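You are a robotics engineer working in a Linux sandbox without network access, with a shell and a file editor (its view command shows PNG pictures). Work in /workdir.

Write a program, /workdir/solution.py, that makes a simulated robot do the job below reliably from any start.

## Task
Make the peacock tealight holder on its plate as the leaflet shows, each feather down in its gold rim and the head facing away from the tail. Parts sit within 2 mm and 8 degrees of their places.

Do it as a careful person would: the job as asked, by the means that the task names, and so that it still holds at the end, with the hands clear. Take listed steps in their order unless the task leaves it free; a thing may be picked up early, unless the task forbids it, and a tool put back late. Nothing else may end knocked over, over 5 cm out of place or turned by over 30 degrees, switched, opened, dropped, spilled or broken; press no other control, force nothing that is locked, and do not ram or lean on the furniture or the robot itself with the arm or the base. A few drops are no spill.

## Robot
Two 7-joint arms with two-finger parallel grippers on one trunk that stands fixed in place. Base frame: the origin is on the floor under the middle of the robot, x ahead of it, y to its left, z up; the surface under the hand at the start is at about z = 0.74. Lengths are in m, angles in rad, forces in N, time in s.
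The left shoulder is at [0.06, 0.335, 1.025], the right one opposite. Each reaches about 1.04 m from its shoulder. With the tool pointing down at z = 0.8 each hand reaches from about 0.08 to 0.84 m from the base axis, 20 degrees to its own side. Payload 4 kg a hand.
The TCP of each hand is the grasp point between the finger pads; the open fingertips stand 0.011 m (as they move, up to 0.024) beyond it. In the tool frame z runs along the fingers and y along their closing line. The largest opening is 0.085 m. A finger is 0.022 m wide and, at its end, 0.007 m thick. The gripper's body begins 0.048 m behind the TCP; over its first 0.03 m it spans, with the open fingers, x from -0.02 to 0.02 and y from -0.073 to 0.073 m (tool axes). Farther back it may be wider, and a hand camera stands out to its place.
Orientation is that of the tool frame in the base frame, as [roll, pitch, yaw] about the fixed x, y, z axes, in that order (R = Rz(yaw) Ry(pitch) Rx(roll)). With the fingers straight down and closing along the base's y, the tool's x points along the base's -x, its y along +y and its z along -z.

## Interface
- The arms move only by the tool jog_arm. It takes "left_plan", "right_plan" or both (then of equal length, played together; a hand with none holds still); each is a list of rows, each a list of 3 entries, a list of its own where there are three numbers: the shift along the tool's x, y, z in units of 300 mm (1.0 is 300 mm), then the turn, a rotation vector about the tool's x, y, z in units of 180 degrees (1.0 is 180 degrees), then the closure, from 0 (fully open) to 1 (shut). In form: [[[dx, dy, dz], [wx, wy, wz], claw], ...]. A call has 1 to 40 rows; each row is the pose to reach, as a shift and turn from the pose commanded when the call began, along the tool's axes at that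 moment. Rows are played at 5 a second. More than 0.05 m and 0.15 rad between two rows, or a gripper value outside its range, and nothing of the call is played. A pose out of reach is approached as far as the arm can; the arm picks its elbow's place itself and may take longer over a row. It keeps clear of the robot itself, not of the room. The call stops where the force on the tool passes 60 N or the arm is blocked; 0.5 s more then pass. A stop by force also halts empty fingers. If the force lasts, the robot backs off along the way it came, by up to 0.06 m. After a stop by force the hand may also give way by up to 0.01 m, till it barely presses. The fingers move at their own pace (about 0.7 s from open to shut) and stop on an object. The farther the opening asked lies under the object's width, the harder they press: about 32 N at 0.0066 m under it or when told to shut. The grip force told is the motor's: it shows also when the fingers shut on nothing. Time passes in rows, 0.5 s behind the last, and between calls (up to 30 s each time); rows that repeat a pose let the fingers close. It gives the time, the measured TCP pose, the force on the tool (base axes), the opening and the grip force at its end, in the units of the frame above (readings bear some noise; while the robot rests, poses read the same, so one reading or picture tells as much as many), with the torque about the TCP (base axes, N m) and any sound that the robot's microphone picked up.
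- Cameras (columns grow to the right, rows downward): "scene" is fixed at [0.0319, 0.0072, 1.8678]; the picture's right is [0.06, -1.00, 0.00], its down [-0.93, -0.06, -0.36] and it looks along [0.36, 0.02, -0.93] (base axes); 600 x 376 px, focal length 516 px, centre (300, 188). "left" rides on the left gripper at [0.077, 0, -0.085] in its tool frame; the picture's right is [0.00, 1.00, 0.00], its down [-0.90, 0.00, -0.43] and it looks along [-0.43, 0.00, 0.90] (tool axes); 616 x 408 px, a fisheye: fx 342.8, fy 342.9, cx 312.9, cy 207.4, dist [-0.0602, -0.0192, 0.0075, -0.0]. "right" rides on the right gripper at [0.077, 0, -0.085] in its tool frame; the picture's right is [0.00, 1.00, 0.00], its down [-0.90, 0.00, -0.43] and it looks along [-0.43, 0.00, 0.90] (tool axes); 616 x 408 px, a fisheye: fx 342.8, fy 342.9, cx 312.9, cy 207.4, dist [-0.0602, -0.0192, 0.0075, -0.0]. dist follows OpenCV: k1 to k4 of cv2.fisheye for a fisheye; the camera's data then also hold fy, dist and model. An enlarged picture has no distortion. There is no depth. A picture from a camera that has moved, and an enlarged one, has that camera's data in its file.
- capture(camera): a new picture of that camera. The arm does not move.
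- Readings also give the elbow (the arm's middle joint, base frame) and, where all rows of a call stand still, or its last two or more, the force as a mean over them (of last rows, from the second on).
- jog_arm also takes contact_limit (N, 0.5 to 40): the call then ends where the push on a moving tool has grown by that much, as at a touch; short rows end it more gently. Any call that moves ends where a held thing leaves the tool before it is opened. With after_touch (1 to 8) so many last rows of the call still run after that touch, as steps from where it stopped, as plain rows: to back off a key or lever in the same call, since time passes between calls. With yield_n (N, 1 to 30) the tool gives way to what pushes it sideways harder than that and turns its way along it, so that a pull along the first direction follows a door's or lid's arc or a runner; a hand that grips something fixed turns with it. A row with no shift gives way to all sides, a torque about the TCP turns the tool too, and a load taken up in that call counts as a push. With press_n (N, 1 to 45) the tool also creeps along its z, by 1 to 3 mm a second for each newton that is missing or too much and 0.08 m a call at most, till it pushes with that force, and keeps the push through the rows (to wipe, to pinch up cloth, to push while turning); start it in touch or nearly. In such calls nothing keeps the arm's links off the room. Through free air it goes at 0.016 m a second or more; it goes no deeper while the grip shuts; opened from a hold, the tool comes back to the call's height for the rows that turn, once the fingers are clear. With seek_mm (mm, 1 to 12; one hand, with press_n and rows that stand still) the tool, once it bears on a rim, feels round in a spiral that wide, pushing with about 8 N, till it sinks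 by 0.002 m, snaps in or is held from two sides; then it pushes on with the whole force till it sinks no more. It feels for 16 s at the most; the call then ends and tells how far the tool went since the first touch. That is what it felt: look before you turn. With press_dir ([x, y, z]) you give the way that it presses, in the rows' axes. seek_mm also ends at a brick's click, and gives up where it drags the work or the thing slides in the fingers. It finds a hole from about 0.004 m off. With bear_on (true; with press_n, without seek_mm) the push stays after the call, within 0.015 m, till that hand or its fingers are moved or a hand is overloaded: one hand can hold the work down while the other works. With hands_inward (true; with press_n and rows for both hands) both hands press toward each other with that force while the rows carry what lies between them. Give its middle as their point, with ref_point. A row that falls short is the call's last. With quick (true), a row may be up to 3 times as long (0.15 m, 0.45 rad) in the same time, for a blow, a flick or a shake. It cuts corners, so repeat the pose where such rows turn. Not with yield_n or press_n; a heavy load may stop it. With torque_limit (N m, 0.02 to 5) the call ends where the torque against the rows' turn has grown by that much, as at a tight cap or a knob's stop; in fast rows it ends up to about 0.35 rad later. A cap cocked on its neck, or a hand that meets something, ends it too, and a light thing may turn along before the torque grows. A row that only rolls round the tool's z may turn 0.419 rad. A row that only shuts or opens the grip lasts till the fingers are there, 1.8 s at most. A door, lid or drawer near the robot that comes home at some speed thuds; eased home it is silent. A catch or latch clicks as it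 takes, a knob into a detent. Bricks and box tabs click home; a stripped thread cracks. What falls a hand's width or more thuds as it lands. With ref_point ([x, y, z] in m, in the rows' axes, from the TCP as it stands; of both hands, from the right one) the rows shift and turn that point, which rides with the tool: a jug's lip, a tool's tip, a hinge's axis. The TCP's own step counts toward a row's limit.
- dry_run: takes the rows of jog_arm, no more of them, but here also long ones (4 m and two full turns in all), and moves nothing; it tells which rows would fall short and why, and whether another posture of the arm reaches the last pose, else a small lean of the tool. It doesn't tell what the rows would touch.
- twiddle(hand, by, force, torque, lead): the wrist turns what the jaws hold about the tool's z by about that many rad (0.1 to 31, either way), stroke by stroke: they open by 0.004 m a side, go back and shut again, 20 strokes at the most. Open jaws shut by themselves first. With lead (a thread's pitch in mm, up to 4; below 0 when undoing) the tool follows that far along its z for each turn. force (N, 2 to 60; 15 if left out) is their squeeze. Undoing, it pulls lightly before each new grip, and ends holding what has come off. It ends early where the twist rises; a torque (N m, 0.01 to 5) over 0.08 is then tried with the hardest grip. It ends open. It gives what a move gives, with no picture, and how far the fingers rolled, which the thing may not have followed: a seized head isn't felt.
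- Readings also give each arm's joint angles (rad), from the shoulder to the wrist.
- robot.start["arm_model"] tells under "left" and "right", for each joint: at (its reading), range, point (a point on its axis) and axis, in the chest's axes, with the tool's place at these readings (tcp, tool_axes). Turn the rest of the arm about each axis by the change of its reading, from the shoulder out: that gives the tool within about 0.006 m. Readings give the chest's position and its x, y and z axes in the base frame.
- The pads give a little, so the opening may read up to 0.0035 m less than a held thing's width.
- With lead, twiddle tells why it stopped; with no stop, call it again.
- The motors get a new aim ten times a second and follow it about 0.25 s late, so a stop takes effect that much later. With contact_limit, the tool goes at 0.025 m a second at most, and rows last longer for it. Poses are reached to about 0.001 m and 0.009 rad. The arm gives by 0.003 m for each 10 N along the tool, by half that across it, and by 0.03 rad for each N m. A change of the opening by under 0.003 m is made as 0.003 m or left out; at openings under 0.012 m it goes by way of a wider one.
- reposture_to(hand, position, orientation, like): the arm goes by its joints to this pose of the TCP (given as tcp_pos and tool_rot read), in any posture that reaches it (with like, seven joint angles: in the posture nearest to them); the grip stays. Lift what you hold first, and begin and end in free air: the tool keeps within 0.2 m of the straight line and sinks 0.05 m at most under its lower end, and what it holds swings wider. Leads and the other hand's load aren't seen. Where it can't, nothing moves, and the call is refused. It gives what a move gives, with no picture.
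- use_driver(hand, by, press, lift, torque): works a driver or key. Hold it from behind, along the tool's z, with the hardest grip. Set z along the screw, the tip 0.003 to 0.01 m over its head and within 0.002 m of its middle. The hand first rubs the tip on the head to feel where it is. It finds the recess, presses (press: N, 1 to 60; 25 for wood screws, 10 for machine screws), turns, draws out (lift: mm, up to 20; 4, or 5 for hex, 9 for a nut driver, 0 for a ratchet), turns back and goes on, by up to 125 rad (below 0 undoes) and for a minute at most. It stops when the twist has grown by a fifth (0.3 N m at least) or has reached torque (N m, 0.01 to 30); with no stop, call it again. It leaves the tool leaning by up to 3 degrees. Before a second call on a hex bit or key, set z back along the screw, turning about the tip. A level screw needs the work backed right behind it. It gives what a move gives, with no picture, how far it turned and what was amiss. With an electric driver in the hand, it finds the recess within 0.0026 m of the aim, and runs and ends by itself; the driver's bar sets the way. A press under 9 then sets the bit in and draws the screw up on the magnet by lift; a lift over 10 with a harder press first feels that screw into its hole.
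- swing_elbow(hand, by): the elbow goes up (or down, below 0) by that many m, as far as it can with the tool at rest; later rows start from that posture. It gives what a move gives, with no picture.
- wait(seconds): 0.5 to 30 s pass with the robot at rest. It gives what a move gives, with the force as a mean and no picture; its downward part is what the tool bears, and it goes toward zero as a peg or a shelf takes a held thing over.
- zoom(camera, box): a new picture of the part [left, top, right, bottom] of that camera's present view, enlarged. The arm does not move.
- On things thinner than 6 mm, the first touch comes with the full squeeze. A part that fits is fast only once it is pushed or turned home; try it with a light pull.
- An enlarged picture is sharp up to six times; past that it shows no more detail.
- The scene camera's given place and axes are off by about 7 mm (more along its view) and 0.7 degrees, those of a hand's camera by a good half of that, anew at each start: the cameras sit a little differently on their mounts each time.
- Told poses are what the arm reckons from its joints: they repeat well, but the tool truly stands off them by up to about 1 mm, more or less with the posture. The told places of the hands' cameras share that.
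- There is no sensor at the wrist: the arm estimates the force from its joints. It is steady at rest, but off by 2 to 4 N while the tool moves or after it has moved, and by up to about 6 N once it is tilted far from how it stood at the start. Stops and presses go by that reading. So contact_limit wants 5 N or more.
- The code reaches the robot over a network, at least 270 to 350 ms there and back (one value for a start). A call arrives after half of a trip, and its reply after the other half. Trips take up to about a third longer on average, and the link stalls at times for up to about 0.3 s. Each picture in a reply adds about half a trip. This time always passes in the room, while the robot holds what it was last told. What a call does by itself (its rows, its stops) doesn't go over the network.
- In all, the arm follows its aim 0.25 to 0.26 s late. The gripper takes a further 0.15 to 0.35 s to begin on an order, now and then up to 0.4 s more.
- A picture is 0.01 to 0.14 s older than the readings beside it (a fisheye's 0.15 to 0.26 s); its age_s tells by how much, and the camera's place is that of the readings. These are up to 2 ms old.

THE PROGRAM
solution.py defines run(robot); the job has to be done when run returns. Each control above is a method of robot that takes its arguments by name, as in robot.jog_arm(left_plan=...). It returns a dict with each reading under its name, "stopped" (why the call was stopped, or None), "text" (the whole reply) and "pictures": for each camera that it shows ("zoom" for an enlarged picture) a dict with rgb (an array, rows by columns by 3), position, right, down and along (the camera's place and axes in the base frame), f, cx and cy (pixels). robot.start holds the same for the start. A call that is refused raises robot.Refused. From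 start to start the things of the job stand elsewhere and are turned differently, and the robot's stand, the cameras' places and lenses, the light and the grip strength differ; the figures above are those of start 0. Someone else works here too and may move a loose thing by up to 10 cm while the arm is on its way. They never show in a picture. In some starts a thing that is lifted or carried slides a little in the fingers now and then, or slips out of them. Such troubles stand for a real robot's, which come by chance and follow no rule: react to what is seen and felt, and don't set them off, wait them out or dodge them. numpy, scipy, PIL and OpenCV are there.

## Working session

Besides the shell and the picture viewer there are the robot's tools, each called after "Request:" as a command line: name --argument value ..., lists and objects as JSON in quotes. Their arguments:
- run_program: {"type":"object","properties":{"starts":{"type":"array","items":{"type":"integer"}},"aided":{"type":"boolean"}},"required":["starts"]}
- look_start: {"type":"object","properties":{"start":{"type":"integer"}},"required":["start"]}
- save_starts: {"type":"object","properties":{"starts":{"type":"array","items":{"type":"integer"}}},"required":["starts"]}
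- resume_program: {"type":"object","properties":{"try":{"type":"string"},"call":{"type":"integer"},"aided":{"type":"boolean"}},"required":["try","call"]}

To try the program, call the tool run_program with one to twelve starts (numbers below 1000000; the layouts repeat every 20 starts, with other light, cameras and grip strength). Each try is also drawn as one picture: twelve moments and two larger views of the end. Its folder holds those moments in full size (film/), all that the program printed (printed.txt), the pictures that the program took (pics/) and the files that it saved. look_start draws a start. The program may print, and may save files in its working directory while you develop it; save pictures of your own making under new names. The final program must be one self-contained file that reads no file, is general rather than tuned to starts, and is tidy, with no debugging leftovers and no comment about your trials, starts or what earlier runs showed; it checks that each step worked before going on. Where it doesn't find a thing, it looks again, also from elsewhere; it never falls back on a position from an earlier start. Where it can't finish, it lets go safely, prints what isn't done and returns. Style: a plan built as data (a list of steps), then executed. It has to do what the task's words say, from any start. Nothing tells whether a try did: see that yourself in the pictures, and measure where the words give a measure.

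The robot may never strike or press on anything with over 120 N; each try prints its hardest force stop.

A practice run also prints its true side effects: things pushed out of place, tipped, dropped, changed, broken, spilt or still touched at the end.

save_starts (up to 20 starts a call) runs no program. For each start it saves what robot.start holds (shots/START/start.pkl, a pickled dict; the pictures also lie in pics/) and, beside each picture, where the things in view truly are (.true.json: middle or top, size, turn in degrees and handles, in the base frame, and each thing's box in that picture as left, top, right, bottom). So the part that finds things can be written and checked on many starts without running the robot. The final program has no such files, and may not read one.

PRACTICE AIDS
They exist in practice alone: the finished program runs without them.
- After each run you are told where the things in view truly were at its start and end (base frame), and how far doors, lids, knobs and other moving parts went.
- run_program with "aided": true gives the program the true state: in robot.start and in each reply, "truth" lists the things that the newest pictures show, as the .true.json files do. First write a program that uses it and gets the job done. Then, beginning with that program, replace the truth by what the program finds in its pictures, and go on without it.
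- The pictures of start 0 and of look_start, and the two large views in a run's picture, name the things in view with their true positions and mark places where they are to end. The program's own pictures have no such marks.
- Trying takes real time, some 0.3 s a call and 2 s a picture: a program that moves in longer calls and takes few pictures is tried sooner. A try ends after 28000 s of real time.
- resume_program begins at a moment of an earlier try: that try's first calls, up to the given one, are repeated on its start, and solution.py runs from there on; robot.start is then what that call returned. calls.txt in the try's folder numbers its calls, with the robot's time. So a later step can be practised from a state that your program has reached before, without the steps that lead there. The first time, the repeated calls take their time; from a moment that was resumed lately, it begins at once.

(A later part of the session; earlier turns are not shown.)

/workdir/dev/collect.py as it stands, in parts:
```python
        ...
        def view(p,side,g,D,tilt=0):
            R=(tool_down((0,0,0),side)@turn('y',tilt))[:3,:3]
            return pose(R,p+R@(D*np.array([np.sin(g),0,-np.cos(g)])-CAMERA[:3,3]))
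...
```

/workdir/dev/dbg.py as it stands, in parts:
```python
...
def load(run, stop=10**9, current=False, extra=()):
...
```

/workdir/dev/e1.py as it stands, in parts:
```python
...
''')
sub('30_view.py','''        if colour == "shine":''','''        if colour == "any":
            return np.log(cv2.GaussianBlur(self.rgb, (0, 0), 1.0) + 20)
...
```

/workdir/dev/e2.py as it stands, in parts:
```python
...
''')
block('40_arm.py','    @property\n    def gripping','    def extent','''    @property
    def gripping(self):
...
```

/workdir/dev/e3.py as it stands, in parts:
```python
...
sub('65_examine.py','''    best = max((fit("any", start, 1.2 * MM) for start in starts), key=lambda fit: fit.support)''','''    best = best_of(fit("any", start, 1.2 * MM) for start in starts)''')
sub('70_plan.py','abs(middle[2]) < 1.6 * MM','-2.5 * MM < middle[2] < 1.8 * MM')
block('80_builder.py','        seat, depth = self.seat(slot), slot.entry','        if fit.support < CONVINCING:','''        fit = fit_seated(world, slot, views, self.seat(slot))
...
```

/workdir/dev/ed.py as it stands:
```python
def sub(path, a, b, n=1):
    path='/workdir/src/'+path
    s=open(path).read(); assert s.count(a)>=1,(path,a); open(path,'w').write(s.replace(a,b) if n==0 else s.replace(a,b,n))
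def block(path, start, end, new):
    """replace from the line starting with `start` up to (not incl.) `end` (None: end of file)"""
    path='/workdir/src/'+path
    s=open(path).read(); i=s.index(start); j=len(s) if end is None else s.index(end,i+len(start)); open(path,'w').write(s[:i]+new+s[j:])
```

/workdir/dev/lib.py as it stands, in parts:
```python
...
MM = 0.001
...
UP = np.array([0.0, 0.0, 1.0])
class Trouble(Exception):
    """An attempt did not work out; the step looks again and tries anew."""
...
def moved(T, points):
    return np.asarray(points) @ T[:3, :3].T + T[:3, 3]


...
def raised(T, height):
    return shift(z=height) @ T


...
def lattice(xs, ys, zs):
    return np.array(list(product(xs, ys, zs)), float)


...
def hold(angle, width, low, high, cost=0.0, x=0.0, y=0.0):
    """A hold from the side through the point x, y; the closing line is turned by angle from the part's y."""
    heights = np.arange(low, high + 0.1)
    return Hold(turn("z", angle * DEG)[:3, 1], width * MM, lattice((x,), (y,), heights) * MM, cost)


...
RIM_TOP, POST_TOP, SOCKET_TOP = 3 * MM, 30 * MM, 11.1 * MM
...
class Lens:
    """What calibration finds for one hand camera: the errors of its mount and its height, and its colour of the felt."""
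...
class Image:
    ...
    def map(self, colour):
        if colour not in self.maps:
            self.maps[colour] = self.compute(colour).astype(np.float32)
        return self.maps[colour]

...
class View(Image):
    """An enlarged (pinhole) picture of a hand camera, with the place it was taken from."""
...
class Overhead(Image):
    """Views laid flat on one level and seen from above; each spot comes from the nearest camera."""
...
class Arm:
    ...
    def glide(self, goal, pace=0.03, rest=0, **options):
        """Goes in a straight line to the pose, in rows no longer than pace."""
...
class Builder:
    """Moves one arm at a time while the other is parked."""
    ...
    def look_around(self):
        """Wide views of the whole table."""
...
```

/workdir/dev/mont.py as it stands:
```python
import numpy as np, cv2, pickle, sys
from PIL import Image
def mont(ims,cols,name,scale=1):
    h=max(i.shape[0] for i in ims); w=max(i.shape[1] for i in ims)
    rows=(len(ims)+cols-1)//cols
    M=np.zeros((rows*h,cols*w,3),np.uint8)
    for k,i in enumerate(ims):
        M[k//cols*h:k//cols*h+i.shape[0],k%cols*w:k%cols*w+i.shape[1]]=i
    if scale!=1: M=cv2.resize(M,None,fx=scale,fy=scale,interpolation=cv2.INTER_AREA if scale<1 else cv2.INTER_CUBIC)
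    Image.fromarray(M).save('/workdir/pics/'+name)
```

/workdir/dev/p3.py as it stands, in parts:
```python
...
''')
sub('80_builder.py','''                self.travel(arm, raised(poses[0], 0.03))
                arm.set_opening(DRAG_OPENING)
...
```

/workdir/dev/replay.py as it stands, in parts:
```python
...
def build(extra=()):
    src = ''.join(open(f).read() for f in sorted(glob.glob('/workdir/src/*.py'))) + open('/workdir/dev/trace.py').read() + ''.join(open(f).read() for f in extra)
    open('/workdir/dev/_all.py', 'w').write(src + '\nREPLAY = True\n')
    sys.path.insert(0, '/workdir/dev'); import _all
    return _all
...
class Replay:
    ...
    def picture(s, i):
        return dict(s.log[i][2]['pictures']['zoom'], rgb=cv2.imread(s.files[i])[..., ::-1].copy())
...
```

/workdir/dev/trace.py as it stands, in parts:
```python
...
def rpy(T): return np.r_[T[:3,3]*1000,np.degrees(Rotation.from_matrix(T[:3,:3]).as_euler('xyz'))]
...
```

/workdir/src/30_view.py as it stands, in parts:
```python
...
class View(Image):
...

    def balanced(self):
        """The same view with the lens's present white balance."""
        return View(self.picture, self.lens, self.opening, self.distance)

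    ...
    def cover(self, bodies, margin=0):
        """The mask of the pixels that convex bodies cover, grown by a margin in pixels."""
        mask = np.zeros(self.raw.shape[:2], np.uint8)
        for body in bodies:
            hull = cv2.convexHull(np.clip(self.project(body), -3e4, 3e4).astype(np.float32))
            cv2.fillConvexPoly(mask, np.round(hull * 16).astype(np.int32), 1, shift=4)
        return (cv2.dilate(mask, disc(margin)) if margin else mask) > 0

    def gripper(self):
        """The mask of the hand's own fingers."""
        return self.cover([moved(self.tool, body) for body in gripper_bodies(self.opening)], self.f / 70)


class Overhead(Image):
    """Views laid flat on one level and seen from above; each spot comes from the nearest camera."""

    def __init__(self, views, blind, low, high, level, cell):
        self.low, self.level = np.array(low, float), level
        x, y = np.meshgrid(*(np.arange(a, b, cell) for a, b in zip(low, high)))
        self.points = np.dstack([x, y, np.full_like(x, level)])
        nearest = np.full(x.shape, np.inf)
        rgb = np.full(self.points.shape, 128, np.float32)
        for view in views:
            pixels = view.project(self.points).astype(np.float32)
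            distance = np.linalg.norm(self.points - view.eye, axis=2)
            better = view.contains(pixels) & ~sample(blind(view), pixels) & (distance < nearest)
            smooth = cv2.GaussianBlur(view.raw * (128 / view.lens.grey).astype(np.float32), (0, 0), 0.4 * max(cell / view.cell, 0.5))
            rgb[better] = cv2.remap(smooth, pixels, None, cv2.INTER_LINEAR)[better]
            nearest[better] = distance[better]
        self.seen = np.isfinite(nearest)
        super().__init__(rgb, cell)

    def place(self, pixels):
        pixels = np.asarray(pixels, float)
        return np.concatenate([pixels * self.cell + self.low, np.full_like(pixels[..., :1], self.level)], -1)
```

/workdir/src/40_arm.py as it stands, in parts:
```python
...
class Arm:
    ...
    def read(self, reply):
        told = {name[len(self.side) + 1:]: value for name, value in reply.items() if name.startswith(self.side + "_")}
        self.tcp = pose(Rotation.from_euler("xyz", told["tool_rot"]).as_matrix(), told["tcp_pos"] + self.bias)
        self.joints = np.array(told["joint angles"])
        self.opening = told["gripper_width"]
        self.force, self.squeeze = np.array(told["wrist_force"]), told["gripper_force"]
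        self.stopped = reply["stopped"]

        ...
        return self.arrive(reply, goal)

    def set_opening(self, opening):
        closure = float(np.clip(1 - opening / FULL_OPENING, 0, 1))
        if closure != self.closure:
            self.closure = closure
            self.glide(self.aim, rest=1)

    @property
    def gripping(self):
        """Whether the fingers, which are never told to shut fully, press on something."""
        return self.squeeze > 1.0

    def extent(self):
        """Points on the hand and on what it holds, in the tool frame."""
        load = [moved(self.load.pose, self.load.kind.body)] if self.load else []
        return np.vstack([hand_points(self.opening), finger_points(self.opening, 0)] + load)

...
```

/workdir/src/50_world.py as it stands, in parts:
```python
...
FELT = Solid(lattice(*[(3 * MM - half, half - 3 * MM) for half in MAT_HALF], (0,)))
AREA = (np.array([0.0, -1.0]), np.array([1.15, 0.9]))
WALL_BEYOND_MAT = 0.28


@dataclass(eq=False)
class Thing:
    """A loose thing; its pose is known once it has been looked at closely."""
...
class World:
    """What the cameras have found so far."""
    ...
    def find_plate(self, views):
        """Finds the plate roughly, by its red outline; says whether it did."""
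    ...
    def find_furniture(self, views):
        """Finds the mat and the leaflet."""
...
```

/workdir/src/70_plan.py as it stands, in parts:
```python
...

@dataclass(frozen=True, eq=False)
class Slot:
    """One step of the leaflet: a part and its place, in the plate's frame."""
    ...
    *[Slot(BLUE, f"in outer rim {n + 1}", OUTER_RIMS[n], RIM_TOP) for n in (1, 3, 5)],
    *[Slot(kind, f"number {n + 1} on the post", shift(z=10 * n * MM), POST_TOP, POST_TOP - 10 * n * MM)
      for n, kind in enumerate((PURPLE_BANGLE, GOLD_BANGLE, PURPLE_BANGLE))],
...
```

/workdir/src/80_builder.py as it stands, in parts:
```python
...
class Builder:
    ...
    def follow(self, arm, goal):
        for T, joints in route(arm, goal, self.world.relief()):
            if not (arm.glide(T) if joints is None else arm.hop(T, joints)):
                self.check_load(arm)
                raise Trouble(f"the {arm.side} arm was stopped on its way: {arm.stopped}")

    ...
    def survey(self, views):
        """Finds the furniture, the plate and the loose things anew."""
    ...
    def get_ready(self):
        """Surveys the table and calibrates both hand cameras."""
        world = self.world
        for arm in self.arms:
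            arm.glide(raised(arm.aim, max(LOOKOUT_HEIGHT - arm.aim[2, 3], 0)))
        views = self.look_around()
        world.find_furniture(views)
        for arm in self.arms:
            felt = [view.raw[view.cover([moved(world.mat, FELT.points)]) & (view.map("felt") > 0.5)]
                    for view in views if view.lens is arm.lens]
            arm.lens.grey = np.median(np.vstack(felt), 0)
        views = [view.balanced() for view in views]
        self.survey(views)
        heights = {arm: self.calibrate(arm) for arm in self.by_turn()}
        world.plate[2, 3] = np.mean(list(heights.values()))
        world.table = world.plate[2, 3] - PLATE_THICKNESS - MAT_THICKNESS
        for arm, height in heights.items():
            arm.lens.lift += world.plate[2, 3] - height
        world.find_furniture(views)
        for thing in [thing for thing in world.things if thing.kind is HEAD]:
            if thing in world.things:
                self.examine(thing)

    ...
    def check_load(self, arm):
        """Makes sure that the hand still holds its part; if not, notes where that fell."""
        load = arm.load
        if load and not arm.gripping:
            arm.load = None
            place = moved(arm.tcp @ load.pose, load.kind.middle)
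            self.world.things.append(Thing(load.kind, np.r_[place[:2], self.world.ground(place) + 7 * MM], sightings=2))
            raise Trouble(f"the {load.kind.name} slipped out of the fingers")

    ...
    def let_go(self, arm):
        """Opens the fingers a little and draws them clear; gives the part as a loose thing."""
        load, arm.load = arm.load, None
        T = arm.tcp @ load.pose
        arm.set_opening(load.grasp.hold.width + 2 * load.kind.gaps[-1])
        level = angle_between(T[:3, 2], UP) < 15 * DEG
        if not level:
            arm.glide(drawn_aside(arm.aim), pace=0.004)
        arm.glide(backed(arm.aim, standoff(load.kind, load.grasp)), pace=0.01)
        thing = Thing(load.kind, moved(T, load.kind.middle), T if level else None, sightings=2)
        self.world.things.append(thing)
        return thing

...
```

```bash
cd /workdir/dev; cat > lg.py <<'E'
"""lg.py run from to [word]: calls with the readings of the arm at work and the truth of a named thing"""
import sys; from replay import *
np.set_printoptions(precision=1,suppress=True,linewidth=200)
L=Replay(sys.argv[1]).log; side='right'
for i in range(int(sys.argv[2]),int(sys.argv[3])):
    n,k,r=L[i]
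    side=k.get('hand') or k.get('camera') or ('left' if 'left_plan' in k else 'right')
    if isinstance(r,str): print(i,n,'REFUSED'); continue
    rows=k.get(side+'_plan'); ts=r.get('truth') or []; ts=ts['things'] if isinstance(ts,dict) else ts
    p=np.array(r[side+'_tcp_pos'])
    t=min([t for t in ts if len(sys.argv)>4 and sys.argv[4] in t['name']],key=lambda t:np.linalg.norm(t['centre']-p),default=None)
    print(i,n[:4],side[0],f'{len(rows)}r o{(1-rows[-1][2])*85.3:.1f}' if rows else '',p*1e3,'w%.1f'%(r[side+'_gripper_width']*1e3),'g',r.get(side+'_gripper_force'),r[side+'_wrist_force'],(r['stopped'] or '')[:45],t and (np.array(t['centre'])*1e3,t['tilt'],t['yaw']) or '')
E
python lg.py 018_start4 103 112 gold; python lg.py 018_start4 130 136 gold;  python lg.py 018_start4 162 168 gold; python lg.py 018_start5 53 58 purple
```

```text
103 jog_ r 2r o53.4 [290.1 -61.  771.1] w54.1 g 1.3 [0.6, 0.0, 2.4]  (array([296., -61., 756.]), 21, -180.0)
130 jog_ r 1r o70.4 [288.8 -58.7 789. ] w70.3 g 0.0 [1.3, -1.5, -0.9]  (array([297., -62., 756.]), 22, -179.0)
131 jog_ r 7r o70.4 [293.1 -60.  770.2] w70.3 g 0.1 [0.7, -0.9, 2.4]  (array([297., -62., 756.]), 22, -179.0)
132 jog_ r 2r o53.4 [293.4 -60.4 770.9] w53.5 g 5.8 [0.1, -0.9, 5.6]  (array([296., -62., 756.]), 21, -178.0)
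162 jog_ r 2r o53.4 [300.2 -63.3 772.8] w54.8 g 3.2 [0.9, -2.0, 2.1]  (array([300., -64., 756.]), 0, -174.0)
53 jog_ r 5r o70.4 [ 486.5 -453.4  773.7] w69.8 g 0.1 [-0.1, 0.3, 2.6]  (array([ 486., -455.,  756.]), 0, 93.0)
54 jog_ r 2r o53.4 [ 486.8 -453.3  773.3] w55.0 g 7.2 [-0.4, 0.4, 1.0] stopped in row 2 (right hand): the held thing (array([ 486., -455.,  756.]), 0, 92.0)
55 jog_ r 2r o53.4 [ 486.8 -453.3  773.7] w53.4 g 4.6 [-0.3, 0.2, 1.7]  (array([ 486., -455.,  756.]), 0, 92.0)Traceback (most recent call last):
  File "/workdir/dev/lg.py", line 10, in <module>
    p=np.array(r[side+'_tcp_pos'])
               ~^^^^^^^^^^^^^^^^^
KeyError: 'right_tcp_pos'
Traceback (most recent call last):
  File "/workdir/dev/lg.py", line 10, in <module>
    p=np.array(r[side+'_tcp_pos'])
               ~^^^^^^^^^^^^^^^^^
KeyError: 'right_tcp_pos'
Traceback (most recent call last):
  File "/workdir/dev/lg.py", line 10, in <module>
    p=np.array(r[side+'_tcp_pos'])
               ~^^^^^^^^^^^^^^^^^
KeyError: 'right_tcp_pos'
Traceback (most recent call last):
  File "/workdir/dev/lg.py", line 10, in <module>
    p=np.array(r[side+'_tcp_pos'])
               ~^^^^^^^^^^^^^^^^^
KeyError: 'right_tcp_pos'
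```

```bash
cd /workdir/dev; cat > s1.py <<'E'
from rec import *
from mont import mont
M=build(); R=Replay('018_start3'); b=M.Builder(R)
for arm in b.arms: arm.glide(M.raised(arm.aim, max(M.LOOKOUT_HEIGHT - arm.aim[2, 3], 0)))
vs=b.look_around()
o=M.Overhead(vs,M.View.gripper,*M.AREA,b.world.felt,0.003)
g=lambda m: np.repeat((np.clip(m,0,1)*255).astype(np.uint8)[...,None],3,2)
mont([np.clip(o.rgb,0,255).astype(np.uint8),g(o.map('wood')),g(o.map('felt'))],3,'m.png')
pickle.dump([(v.picture,v.opening) for v in vs],open('s3.pkl','wb'))
E
python s1.py
```

```text
(no output)
```

View /workdir/pics/m.png

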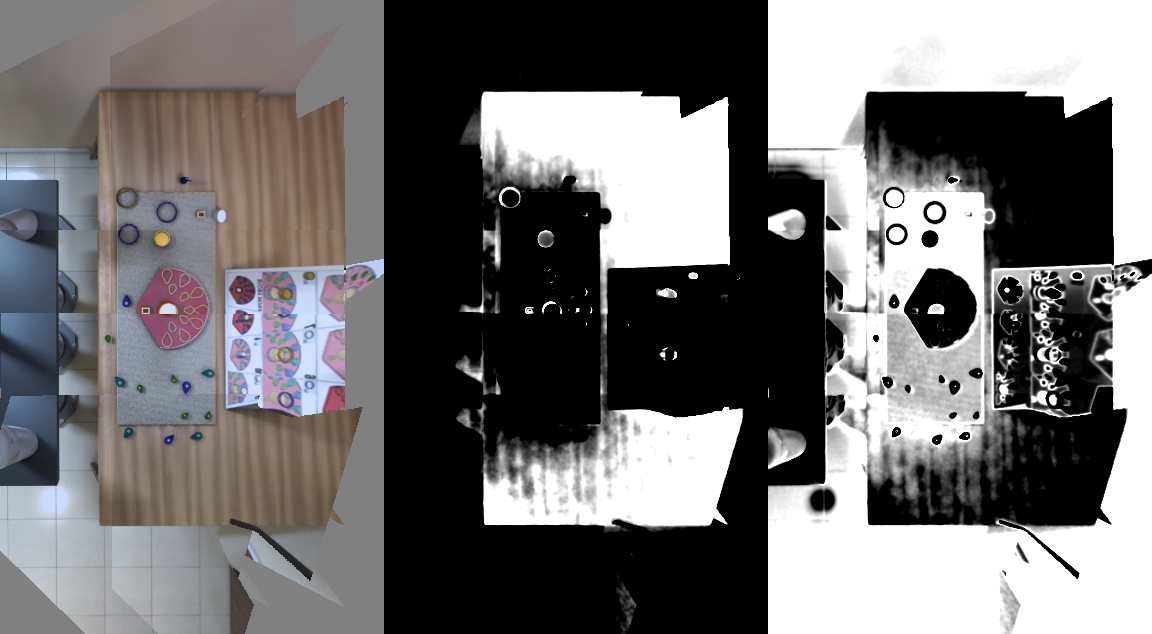

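```bash
cd /workdir/dev; sed -i "s/    if isinstance(r,str): print(i,n,'REFUSED'); continue/    if isinstance(r,str): print(i,n,'REFUSED'); continue\n    if side+'_tcp_pos' not in r: continue/" lg.py; python lg.py 018_start4 103 112 gold; python lg.py 018_start4 132 136 gold;  python lg.py 018_start4 162 168 gold; grep -ho "grey.*" ../runs/01[5-8]*/trace.txt | sort -u | sed 's/array//g; s/, dtype=float32//g' | head -20; grep "choose_grasp\|examine.*gold" ../runs/018_start4/trace.txt | sed 's/  */ /g' | cut -c1-200
```

```text
103 jog_ r 2r o53.4 [290.1 -61.  771.1] w54.1 g 1.3 [0.6, 0.0, 2.4]  (array([296., -61., 756.]), 21, -180.0)
105 jog_ r 3r o53.4 [290.8 -60.5 798.4] w62.7 g 1.9 [-0.8, -2.0, 0.5] stopped in row 3 (right hand): the held thing (array([297., -62., 756.]), 22, -179.0)
106 jog_ r 1r o53.4 [290.8 -60.1 818.4] w53.5 g 0.0 [1.0, -2.2, -2.1]  (array([297., -62., 756.]), 22, -179.0)
107 repo r  [444.8 -74.5 860.9] w53.5 g 0.0 [0.6, -0.6, 0.5]  (array([297., -62., 756.]), 22, -179.0)
108 jog_ r 1r o53.4 [444.6 -74.7 840.9] w53.5 g 0.1 [1.9, -1.4, -1.2]  (array([297., -62., 756.]), 22, -179.0)
110 jog_ r 3r o53.4 [445.1 -74.2 856.2] w53.5 g 0.0 [0.8, -1.3, -1.9]  (array([297., -62., 756.]), 22, -179.0)
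111 repo r  [ 484.4 -111.1  888.4] w53.5 g 0.1 [1.3, -1.1, 0.1]  (array([297., -62., 756.]), 22, -179.0)
132 jog_ r 2r o53.4 [293.4 -60.4 770.9] w53.5 g 5.8 [0.1, -0.9, 5.6]  (array([296., -62., 756.]), 21, -178.0)
134 jog_ r 3r o53.4 [293.2 -60.9 797.8] w54.1 g 0.1 [1.8, -1.2, -1.3] stopped in row 3 (right hand): the held thing (array([300., -63., 756.]), 0, -178.0)
135 jog_ r 1r o53.4 [292.9 -60.9 817.7] w53.1 g 0.0 [0.1, -2.8, 0.6]  (array([300., -63., 756.]), 0, -178.0)
162 jog_ r 2r o53.4 [300.2 -63.3 772.8] w54.8 g 3.2 [0.9, -2.0, 2.1]  (array([300., -64., 756.]), 0, -174.0)
164 jog_ r 3r o53.4 [300.3 -63.4 795.1] w54.5 g 2.2 [1.3, 0.1, -1.1]  (array([300., -64., 778.]), 0, -174.0)
165 jog_ r 1r o53.4 [300.1 -63.3 815.3] w54.5 g 3.0 [-0.7, -0.6, -1.3]  (array([300., -64., 798.]), 0, -174.0)
166 repo r  [445.1 -74.3 839.3] w54.5 g 2.4 [0.5, -2.6, 0.5]  (array([445., -74., 822.]), 0, -174.0)
grey [([134., 130., 111.]), ([164., 152., 127.])]
grey [([156., 150., 130.]), ([165., 163., 138.])]
grey [([156., 151., 130.]), ([165., 163., 138.])]
grey [([162., 148., 124.]), ([152., 141., 118.])]
grey [([165., 151., 126.]), ([154., 143., 120.])]
grey [([166., 152., 127.]), ([156., 145., 121.])]
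grey [([171., 162., 137.]), ([163., 154., 129.])]
grey [([171., 169., 143.]), ([158., 150., 125.])]
grey [([173., 164., 141.]), ([151., 141., 119.])]
grey [([174., 164., 141.]), ([151., 141., 119.])]
[ 47 166] choose_grasp right w62 gap4.0 lean0 cost-1.8 [ 0. 0. 21.3 180. 0. 30. ] tool [ 437.1 -470.8 761.8 180. 0. 38.9] 
[ 97 245] examine right gold bangle [294.3 -62.7 758. ] s0.80 n6 -> gold bangle [297.5 -61.1 750.3 0.5 -20.4 -1.4] s0.91 n1 mid [295.8 -61.1 755. ] TRUE gold silk ba [296. -61. 756.] yaw180 tilt21 
[ 97 245] choose_grasp right w62 gap4.0 lean0 cost-1.1 [ 0. 0. 21.3 180. 0. 30. ] tool [290.1 -61.1 770.2 169.9 -17.8 30.3] 
[ 121 284] examine right gold bangle [444.7 -74.6 770.5] s0.80 n2 -> None 
[ 126 290] examine right gold bangle [299.5 -60.5 758.5] s0.80 n1 -> gold bangle [298.3 -61.8 750.6 -0.8 -21. 2. ] s0.93 n1 mid [296.5 -61.8 755.3] TRUE gold silk ba [297. -62. 756.] yaw-179 tilt22 
[ 126 290] choose_grasp right w62 gap4.0 lean10 cost-0.3 [ 2.3 1.3 20. 180. 10. 30. ] tool [293.3 -60.3 770.1 168.9 -7.9 31.6] 
[ 142 316] examine right gold bangle [295.7 -63.1 758.5] s0.80 n2 -> gold bangle [299.2 -63.6 751.5 -0. 0. -7.1] s0.94 n1 mid [299.2 -63.6 756.1] TRUE gold silk ba [300. -63. 756.] yaw-178 tilt0 
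[ 142 316] choose_grasp right w62 gap4.0 lean0 cost-1.8 [ 0. 0. 21.3 180. 0. 30. ] tool [299.2 -63.6 772.8 180. 0. 22.9] 
[ 157 338] examine right gold bangle [298.7 -63.6 758.5] s0.80 n2 -> gold bangle [299.4 -63.6 751.5 -0. 0. 2. ] s0.94 n1 mid [299.4 -63.6 756. ] TRUE gold silk ba [300. -63. 756.] yaw-173 tilt0 
[ 157 338] choose_grasp right w62 gap4.0 lean0 cost-1.8 [ 0. 0. 21.3 180. 0. 15. ] tool [ 299.4 -63.6 772.8 -180. 0. 17. ] 
```

```bash
cd /workdir/dev; cat > sv.py <<'E'
"""survey views of recorded tries"""
from rec import *
import glob,os,re
def survey_runs():
    out={}
    for d in sorted(glob.glob('/workdir/runs/*')):
        if os.path.exists(d+'/log.pkl') and int(os.path.basename(d)[:3])>=7: out[int(d.split('start')[1])]=os.path.basename(d)
    return out
def survey_views(M,run):
    R=Replay(run); lens={s:M.Lens() for s in ('left','right')}; vs=[]
    for i in sorted(R.files):
        k=R.log[i][1]
        if tuple(k['box'])!=M.WIDE_BOX or len(vs)>=8: break
        vs.append(M.View(R.picture(i),lens[k['camera']],M.FULL_OPENING,0.45))
    return vs
E
cat > s2.py <<'E'
from sv import *
from mont import mont
M=build(); ims=[]
for s,run in survey_runs().items():
    vs=survey_views(M,run)
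    o=M.Overhead(vs,M.View.gripper,(0.15,-0.65),(0.8,0.5),0.751,0.004)
    lg=np.log(cv2.GaussianBlur(o.rgb,(0,0),0.8)+12); w=lg[...,0]-lg[...,2]
    im=cv2.applyColorMap(np.clip((w+0.15)/0.6*255,0,255).astype(np.uint8),cv2.COLORMAP_TURBO)[...,::-1].copy()
    cv2.putText(im,f'{s} {len(vs)}',(3,14),0,0.5,(255,255,255),2); ims.append(im)
mont(ims,7,'m.png')
E
python s2.py
```

```text
Traceback (most recent call last):
  File "/workdir/dev/s2.py", line 5, in <module>
    vs=survey_views(M,run)
  File "/workdir/dev/sv.py", line 10, in survey_views
    R=Replay(run); lens={s:M.Lens() for s in ('left','right')}; vs=[]
  File "/workdir/dev/replay.py", line 12, in __init__
    D = pickle.load(open(f'/workdir/runs/{run}/log.pkl', 'rb')); s.start, s.log, s.i, s.stop = D['start'], D['log'], 0, stop
                                                                                               ~^^^^^^^^^
TypeError: list indices must be integers or slices, not str
```

View /workdir/pics/m.png

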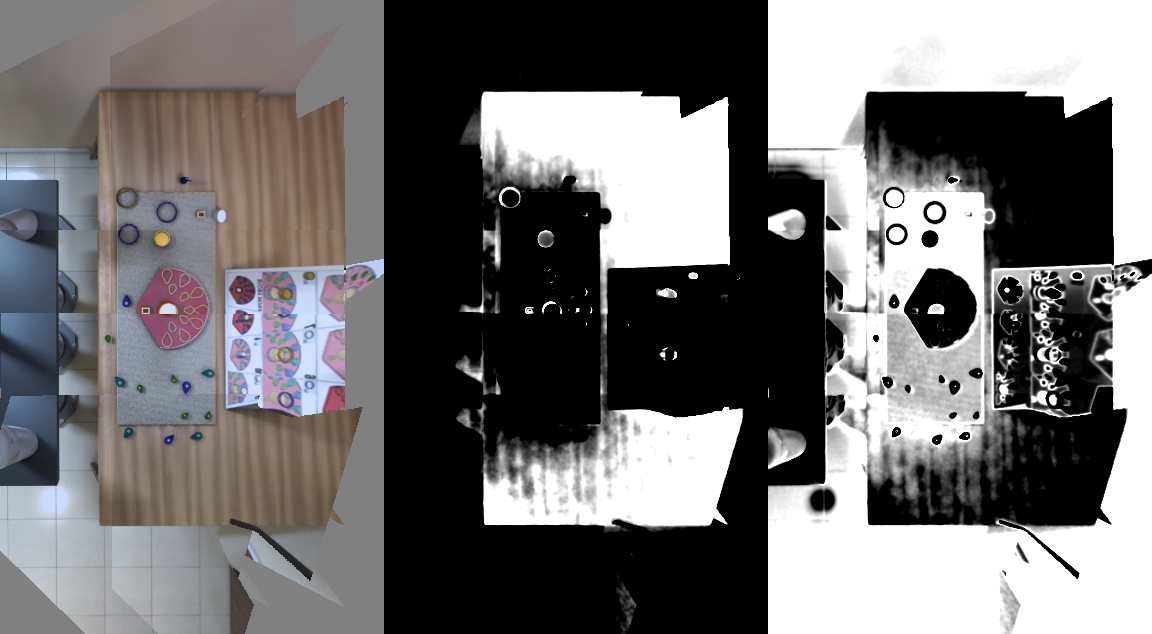

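```bash
cd /workdir/dev; sed -i 's/>=7: out/>=9: out/' sv.py; python s2.py && echo ok
```

```text
Traceback (most recent call last):
  File "/workdir/dev/s2.py", line 5, in <module>
    vs=survey_views(M,run)
  File "/workdir/dev/sv.py", line 10, in survey_views
    R=Replay(run); lens={s:M.Lens() for s in ('left','right')}; vs=[]
  File "/workdir/dev/replay.py", line 12, in __init__
    D = pickle.load(open(f'/workdir/runs/{run}/log.pkl', 'rb')); s.start, s.log, s.i, s.stop = D['start'], D['log'], 0, stop
                                                                                               ~^^^^^^^^^
KeyError: 'start'
```

View /workdir/pics/m.png

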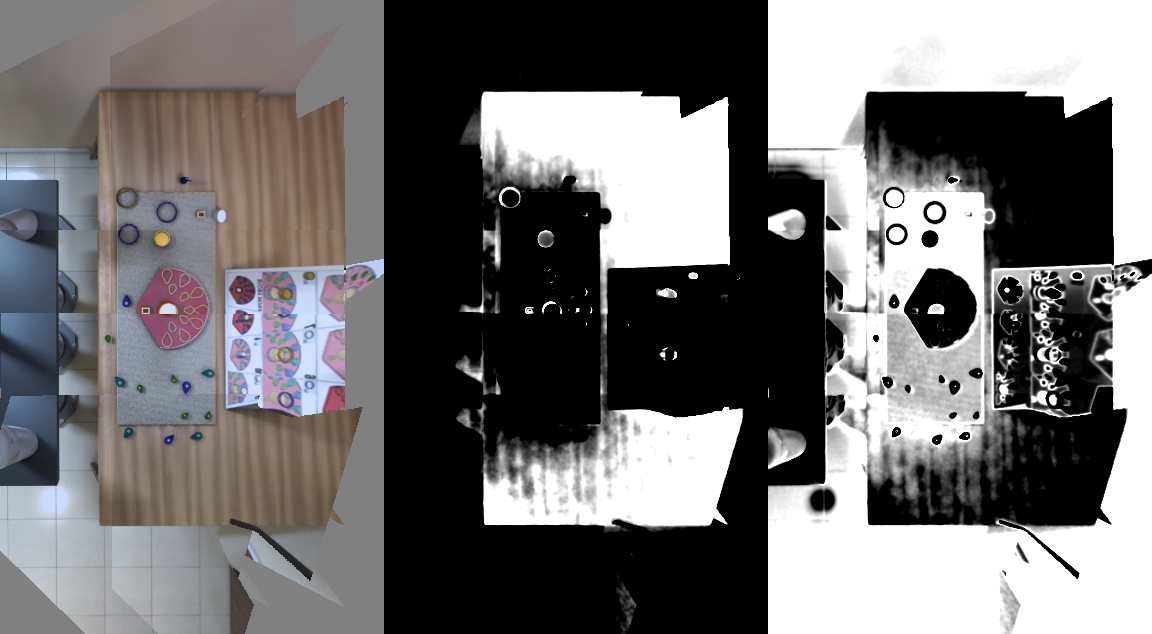

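```bash
cd /workdir/dev; sed -i 's/>=9: out/>=12: out/' sv.py; python s2.py && echo ok; python - <<'E'
import pickle
for r in ('007_start21','009_start100'):
    D=pickle.load(open(f'/workdir/runs/{r}/log.pkl','rb')); print(type(D), list(D)[:4] if isinstance(D,dict) else len(D))
E
```

```text
ok
<class 'list'> 18
<class 'dict'> ['log', 'truth']
```

View /workdir/pics/m.png

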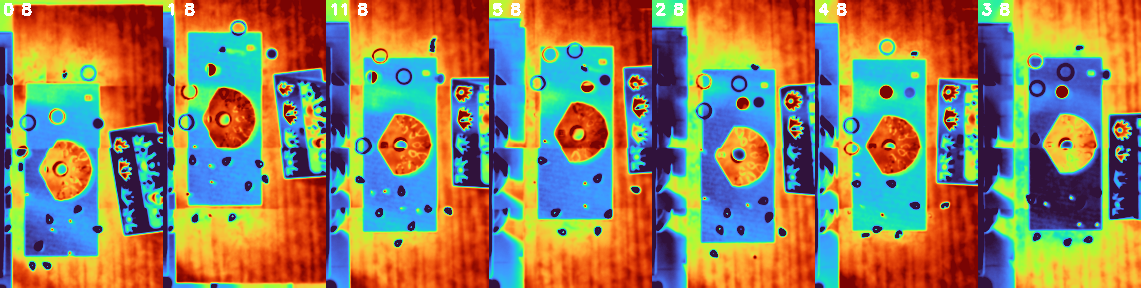

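```bash
cd /workdir/dev; cat > p4.py <<'E'
from ed import *
sub('30_view.py','''class Overhead(Image):''','''def balanced(views, area):
    """The views with each lens's white balance taken from an area that, but for the plate, is mostly felt."""
    for lens in {view.lens for view in views}:
        felt = [view.raw[view.cover([area]) & ~view.gripper() & (view.map("red") < 0.5)] for view in views if view.lens is lens]
        lens.grey = np.median(np.vstack(felt), 0)
    return [View(view.picture, view.lens, view.opening, view.distance) for view in views]


class Overhead(Image):''')
block('30_view.py','    def balanced(self):','    @property\n    def camera','')
sub('30_view.py','@dataclass\nclass Lens','@dataclass(eq=False)\nclass Lens')
block('80_builder.py','        views = self.look_around()\n        world.find_furniture','        self.survey(views)\n        heights','''        views = balanced(self.look_around(), WORK_AREA + UP * world.felt)
        world.find_furniture(views)
        views = balanced(views, moved(world.mat, FELT.points))
''')
sub('50_world.py','WALL_BEYOND_MAT = 0.28','WORK_AREA = lattice((0.33, 0.56), (-0.32, 0.22), (0,))\nWALL_BEYOND_MAT = 0.28')
sub('80_builder.py','''        load = arm.load
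        if load and not arm.gripping:''','''        load = arm.load
        if load and arm.stopped:
            arm.glide(arm.aim, rest=2)
        if load and not arm.gripping:''')
sub('80_builder.py','''                self.check_load(arm)
                raise Trouble(f"the {arm.side} arm was stopped on its way: {arm.stopped}")''','''                reason = arm.stopped or "it fell short"
                self.check_load(arm)
                raise Trouble(f"the {arm.side} arm was stopped on its way: {reason}")''')
sub('80_builder.py','''        arm.set_opening(load.grasp.hold.width + 2 * load.kind.gaps[-1])
''','''        if load.kind.is_ring:
            arm.set_opening(load.grasp.hold.width - 2 * MM, rest=4)     # it springs back round before it falls
        arm.set_opening(load.grasp.hold.width + 2 * load.kind.gaps[-1])
''')
sub('40_arm.py','def set_opening(self, opening):','def set_opening(self, opening, rest=1):')
sub('40_arm.py','''            self.closure = closure
            self.glide(self.aim, rest=1)''','''            self.closure = closure
            self.glide(self.aim, rest=rest)''')
sub('70_plan.py','POST_TOP, POST_TOP - 10 * n * MM)','POST_TOP, POST_TOP + (1.5 - 10 * n) * MM)')
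E
python p4.py; cat > s3.py <<'E'
from sv import *
M=build()
for s,run in survey_runs().items():
    vs=survey_views(M,run); w=M.World()
    vs=M.balanced(vs,M.WORK_AREA+M.UP*w.felt); g0=[vs[0].lens.grey,vs[-1].lens.grey]
    f=M.match; sc=[]
    def g(*a): r=f(*a); sc.append(round(r[1],2)); return r
    M.match=g
    w.find_furniture(vs); vs=M.balanced(vs,M.moved(w.mat,M.FELT.points)); w.find_furniture(vs); w.find_plate(vs); M.match=f
    old=re.findall(r'grey (.*)',open(f'/workdir/runs/{run}/trace.txt').read())
    print(s,g0[0],g0[1],vs[0].lens.grey,vs[-1].lens.grey,re.findall(r'\d{3}',old[0]) if old else '',sc,M.rpy(w.mat)[[0,1,5]])
E
python s3.py
```

```text
0 [171. 163. 133.] [156. 144. 116.] [170. 167. 141.] [157. 147. 121.] ['171', '169', '143', '158', '150', '125'] [0.54, 0.74, 0.68, 0.85, 0.72] [394.3  26.6   0.5]
1 [172. 158. 132.] [157. 141. 115.] [172. 162. 139.] [150. 139. 116.] ['174', '164', '141', '151', '141', '119'] [0.7, 0.85, 0.8, 0.88, 0.72] [ 392.8 -177.4   -0.3]
11 [171. 160. 134.] [165. 153. 127.] [170. 160. 134.] [162. 151. 125.] ['171', '162', '137', '163', '154', '129'] [0.69, 0.85, 0.7, 0.85, 0.75] [445.6 -77.3  -0.4]
5 [132. 127. 106.] [168. 150. 121.] [133. 128. 108.] [163. 149. 123.] ['134', '130', '111', '164', '152', '127'] [0.71, 0.88, 0.76, 0.89, 0.65] [ 496.1 -118.3    0.3]
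2 [156. 148. 127.] [164. 156. 128.] [155. 148. 127.] [164. 159. 133.] ['156', '150', '130', '165', '163', '138'] [0.63, 0.81, 0.69, 0.81, 0.7] [492.8 -29.3   0.1]
4 [162. 147. 122.] [154. 140. 114.] [161. 146. 121.] [152. 139. 115.] ['162', '148', '124', '152', '141', '118'] [0.68, 0.88, 0.71, 0.88, 0.72] [447.2 -70.1  -0.3]
3 [162. 158. 143.] [169. 159. 138.] [161. 158. 145.] [165. 159. 141.]  [0.62, 0.87, 0.7, 0.87, 0.72] [496.5 -76.1  -0.2]
```

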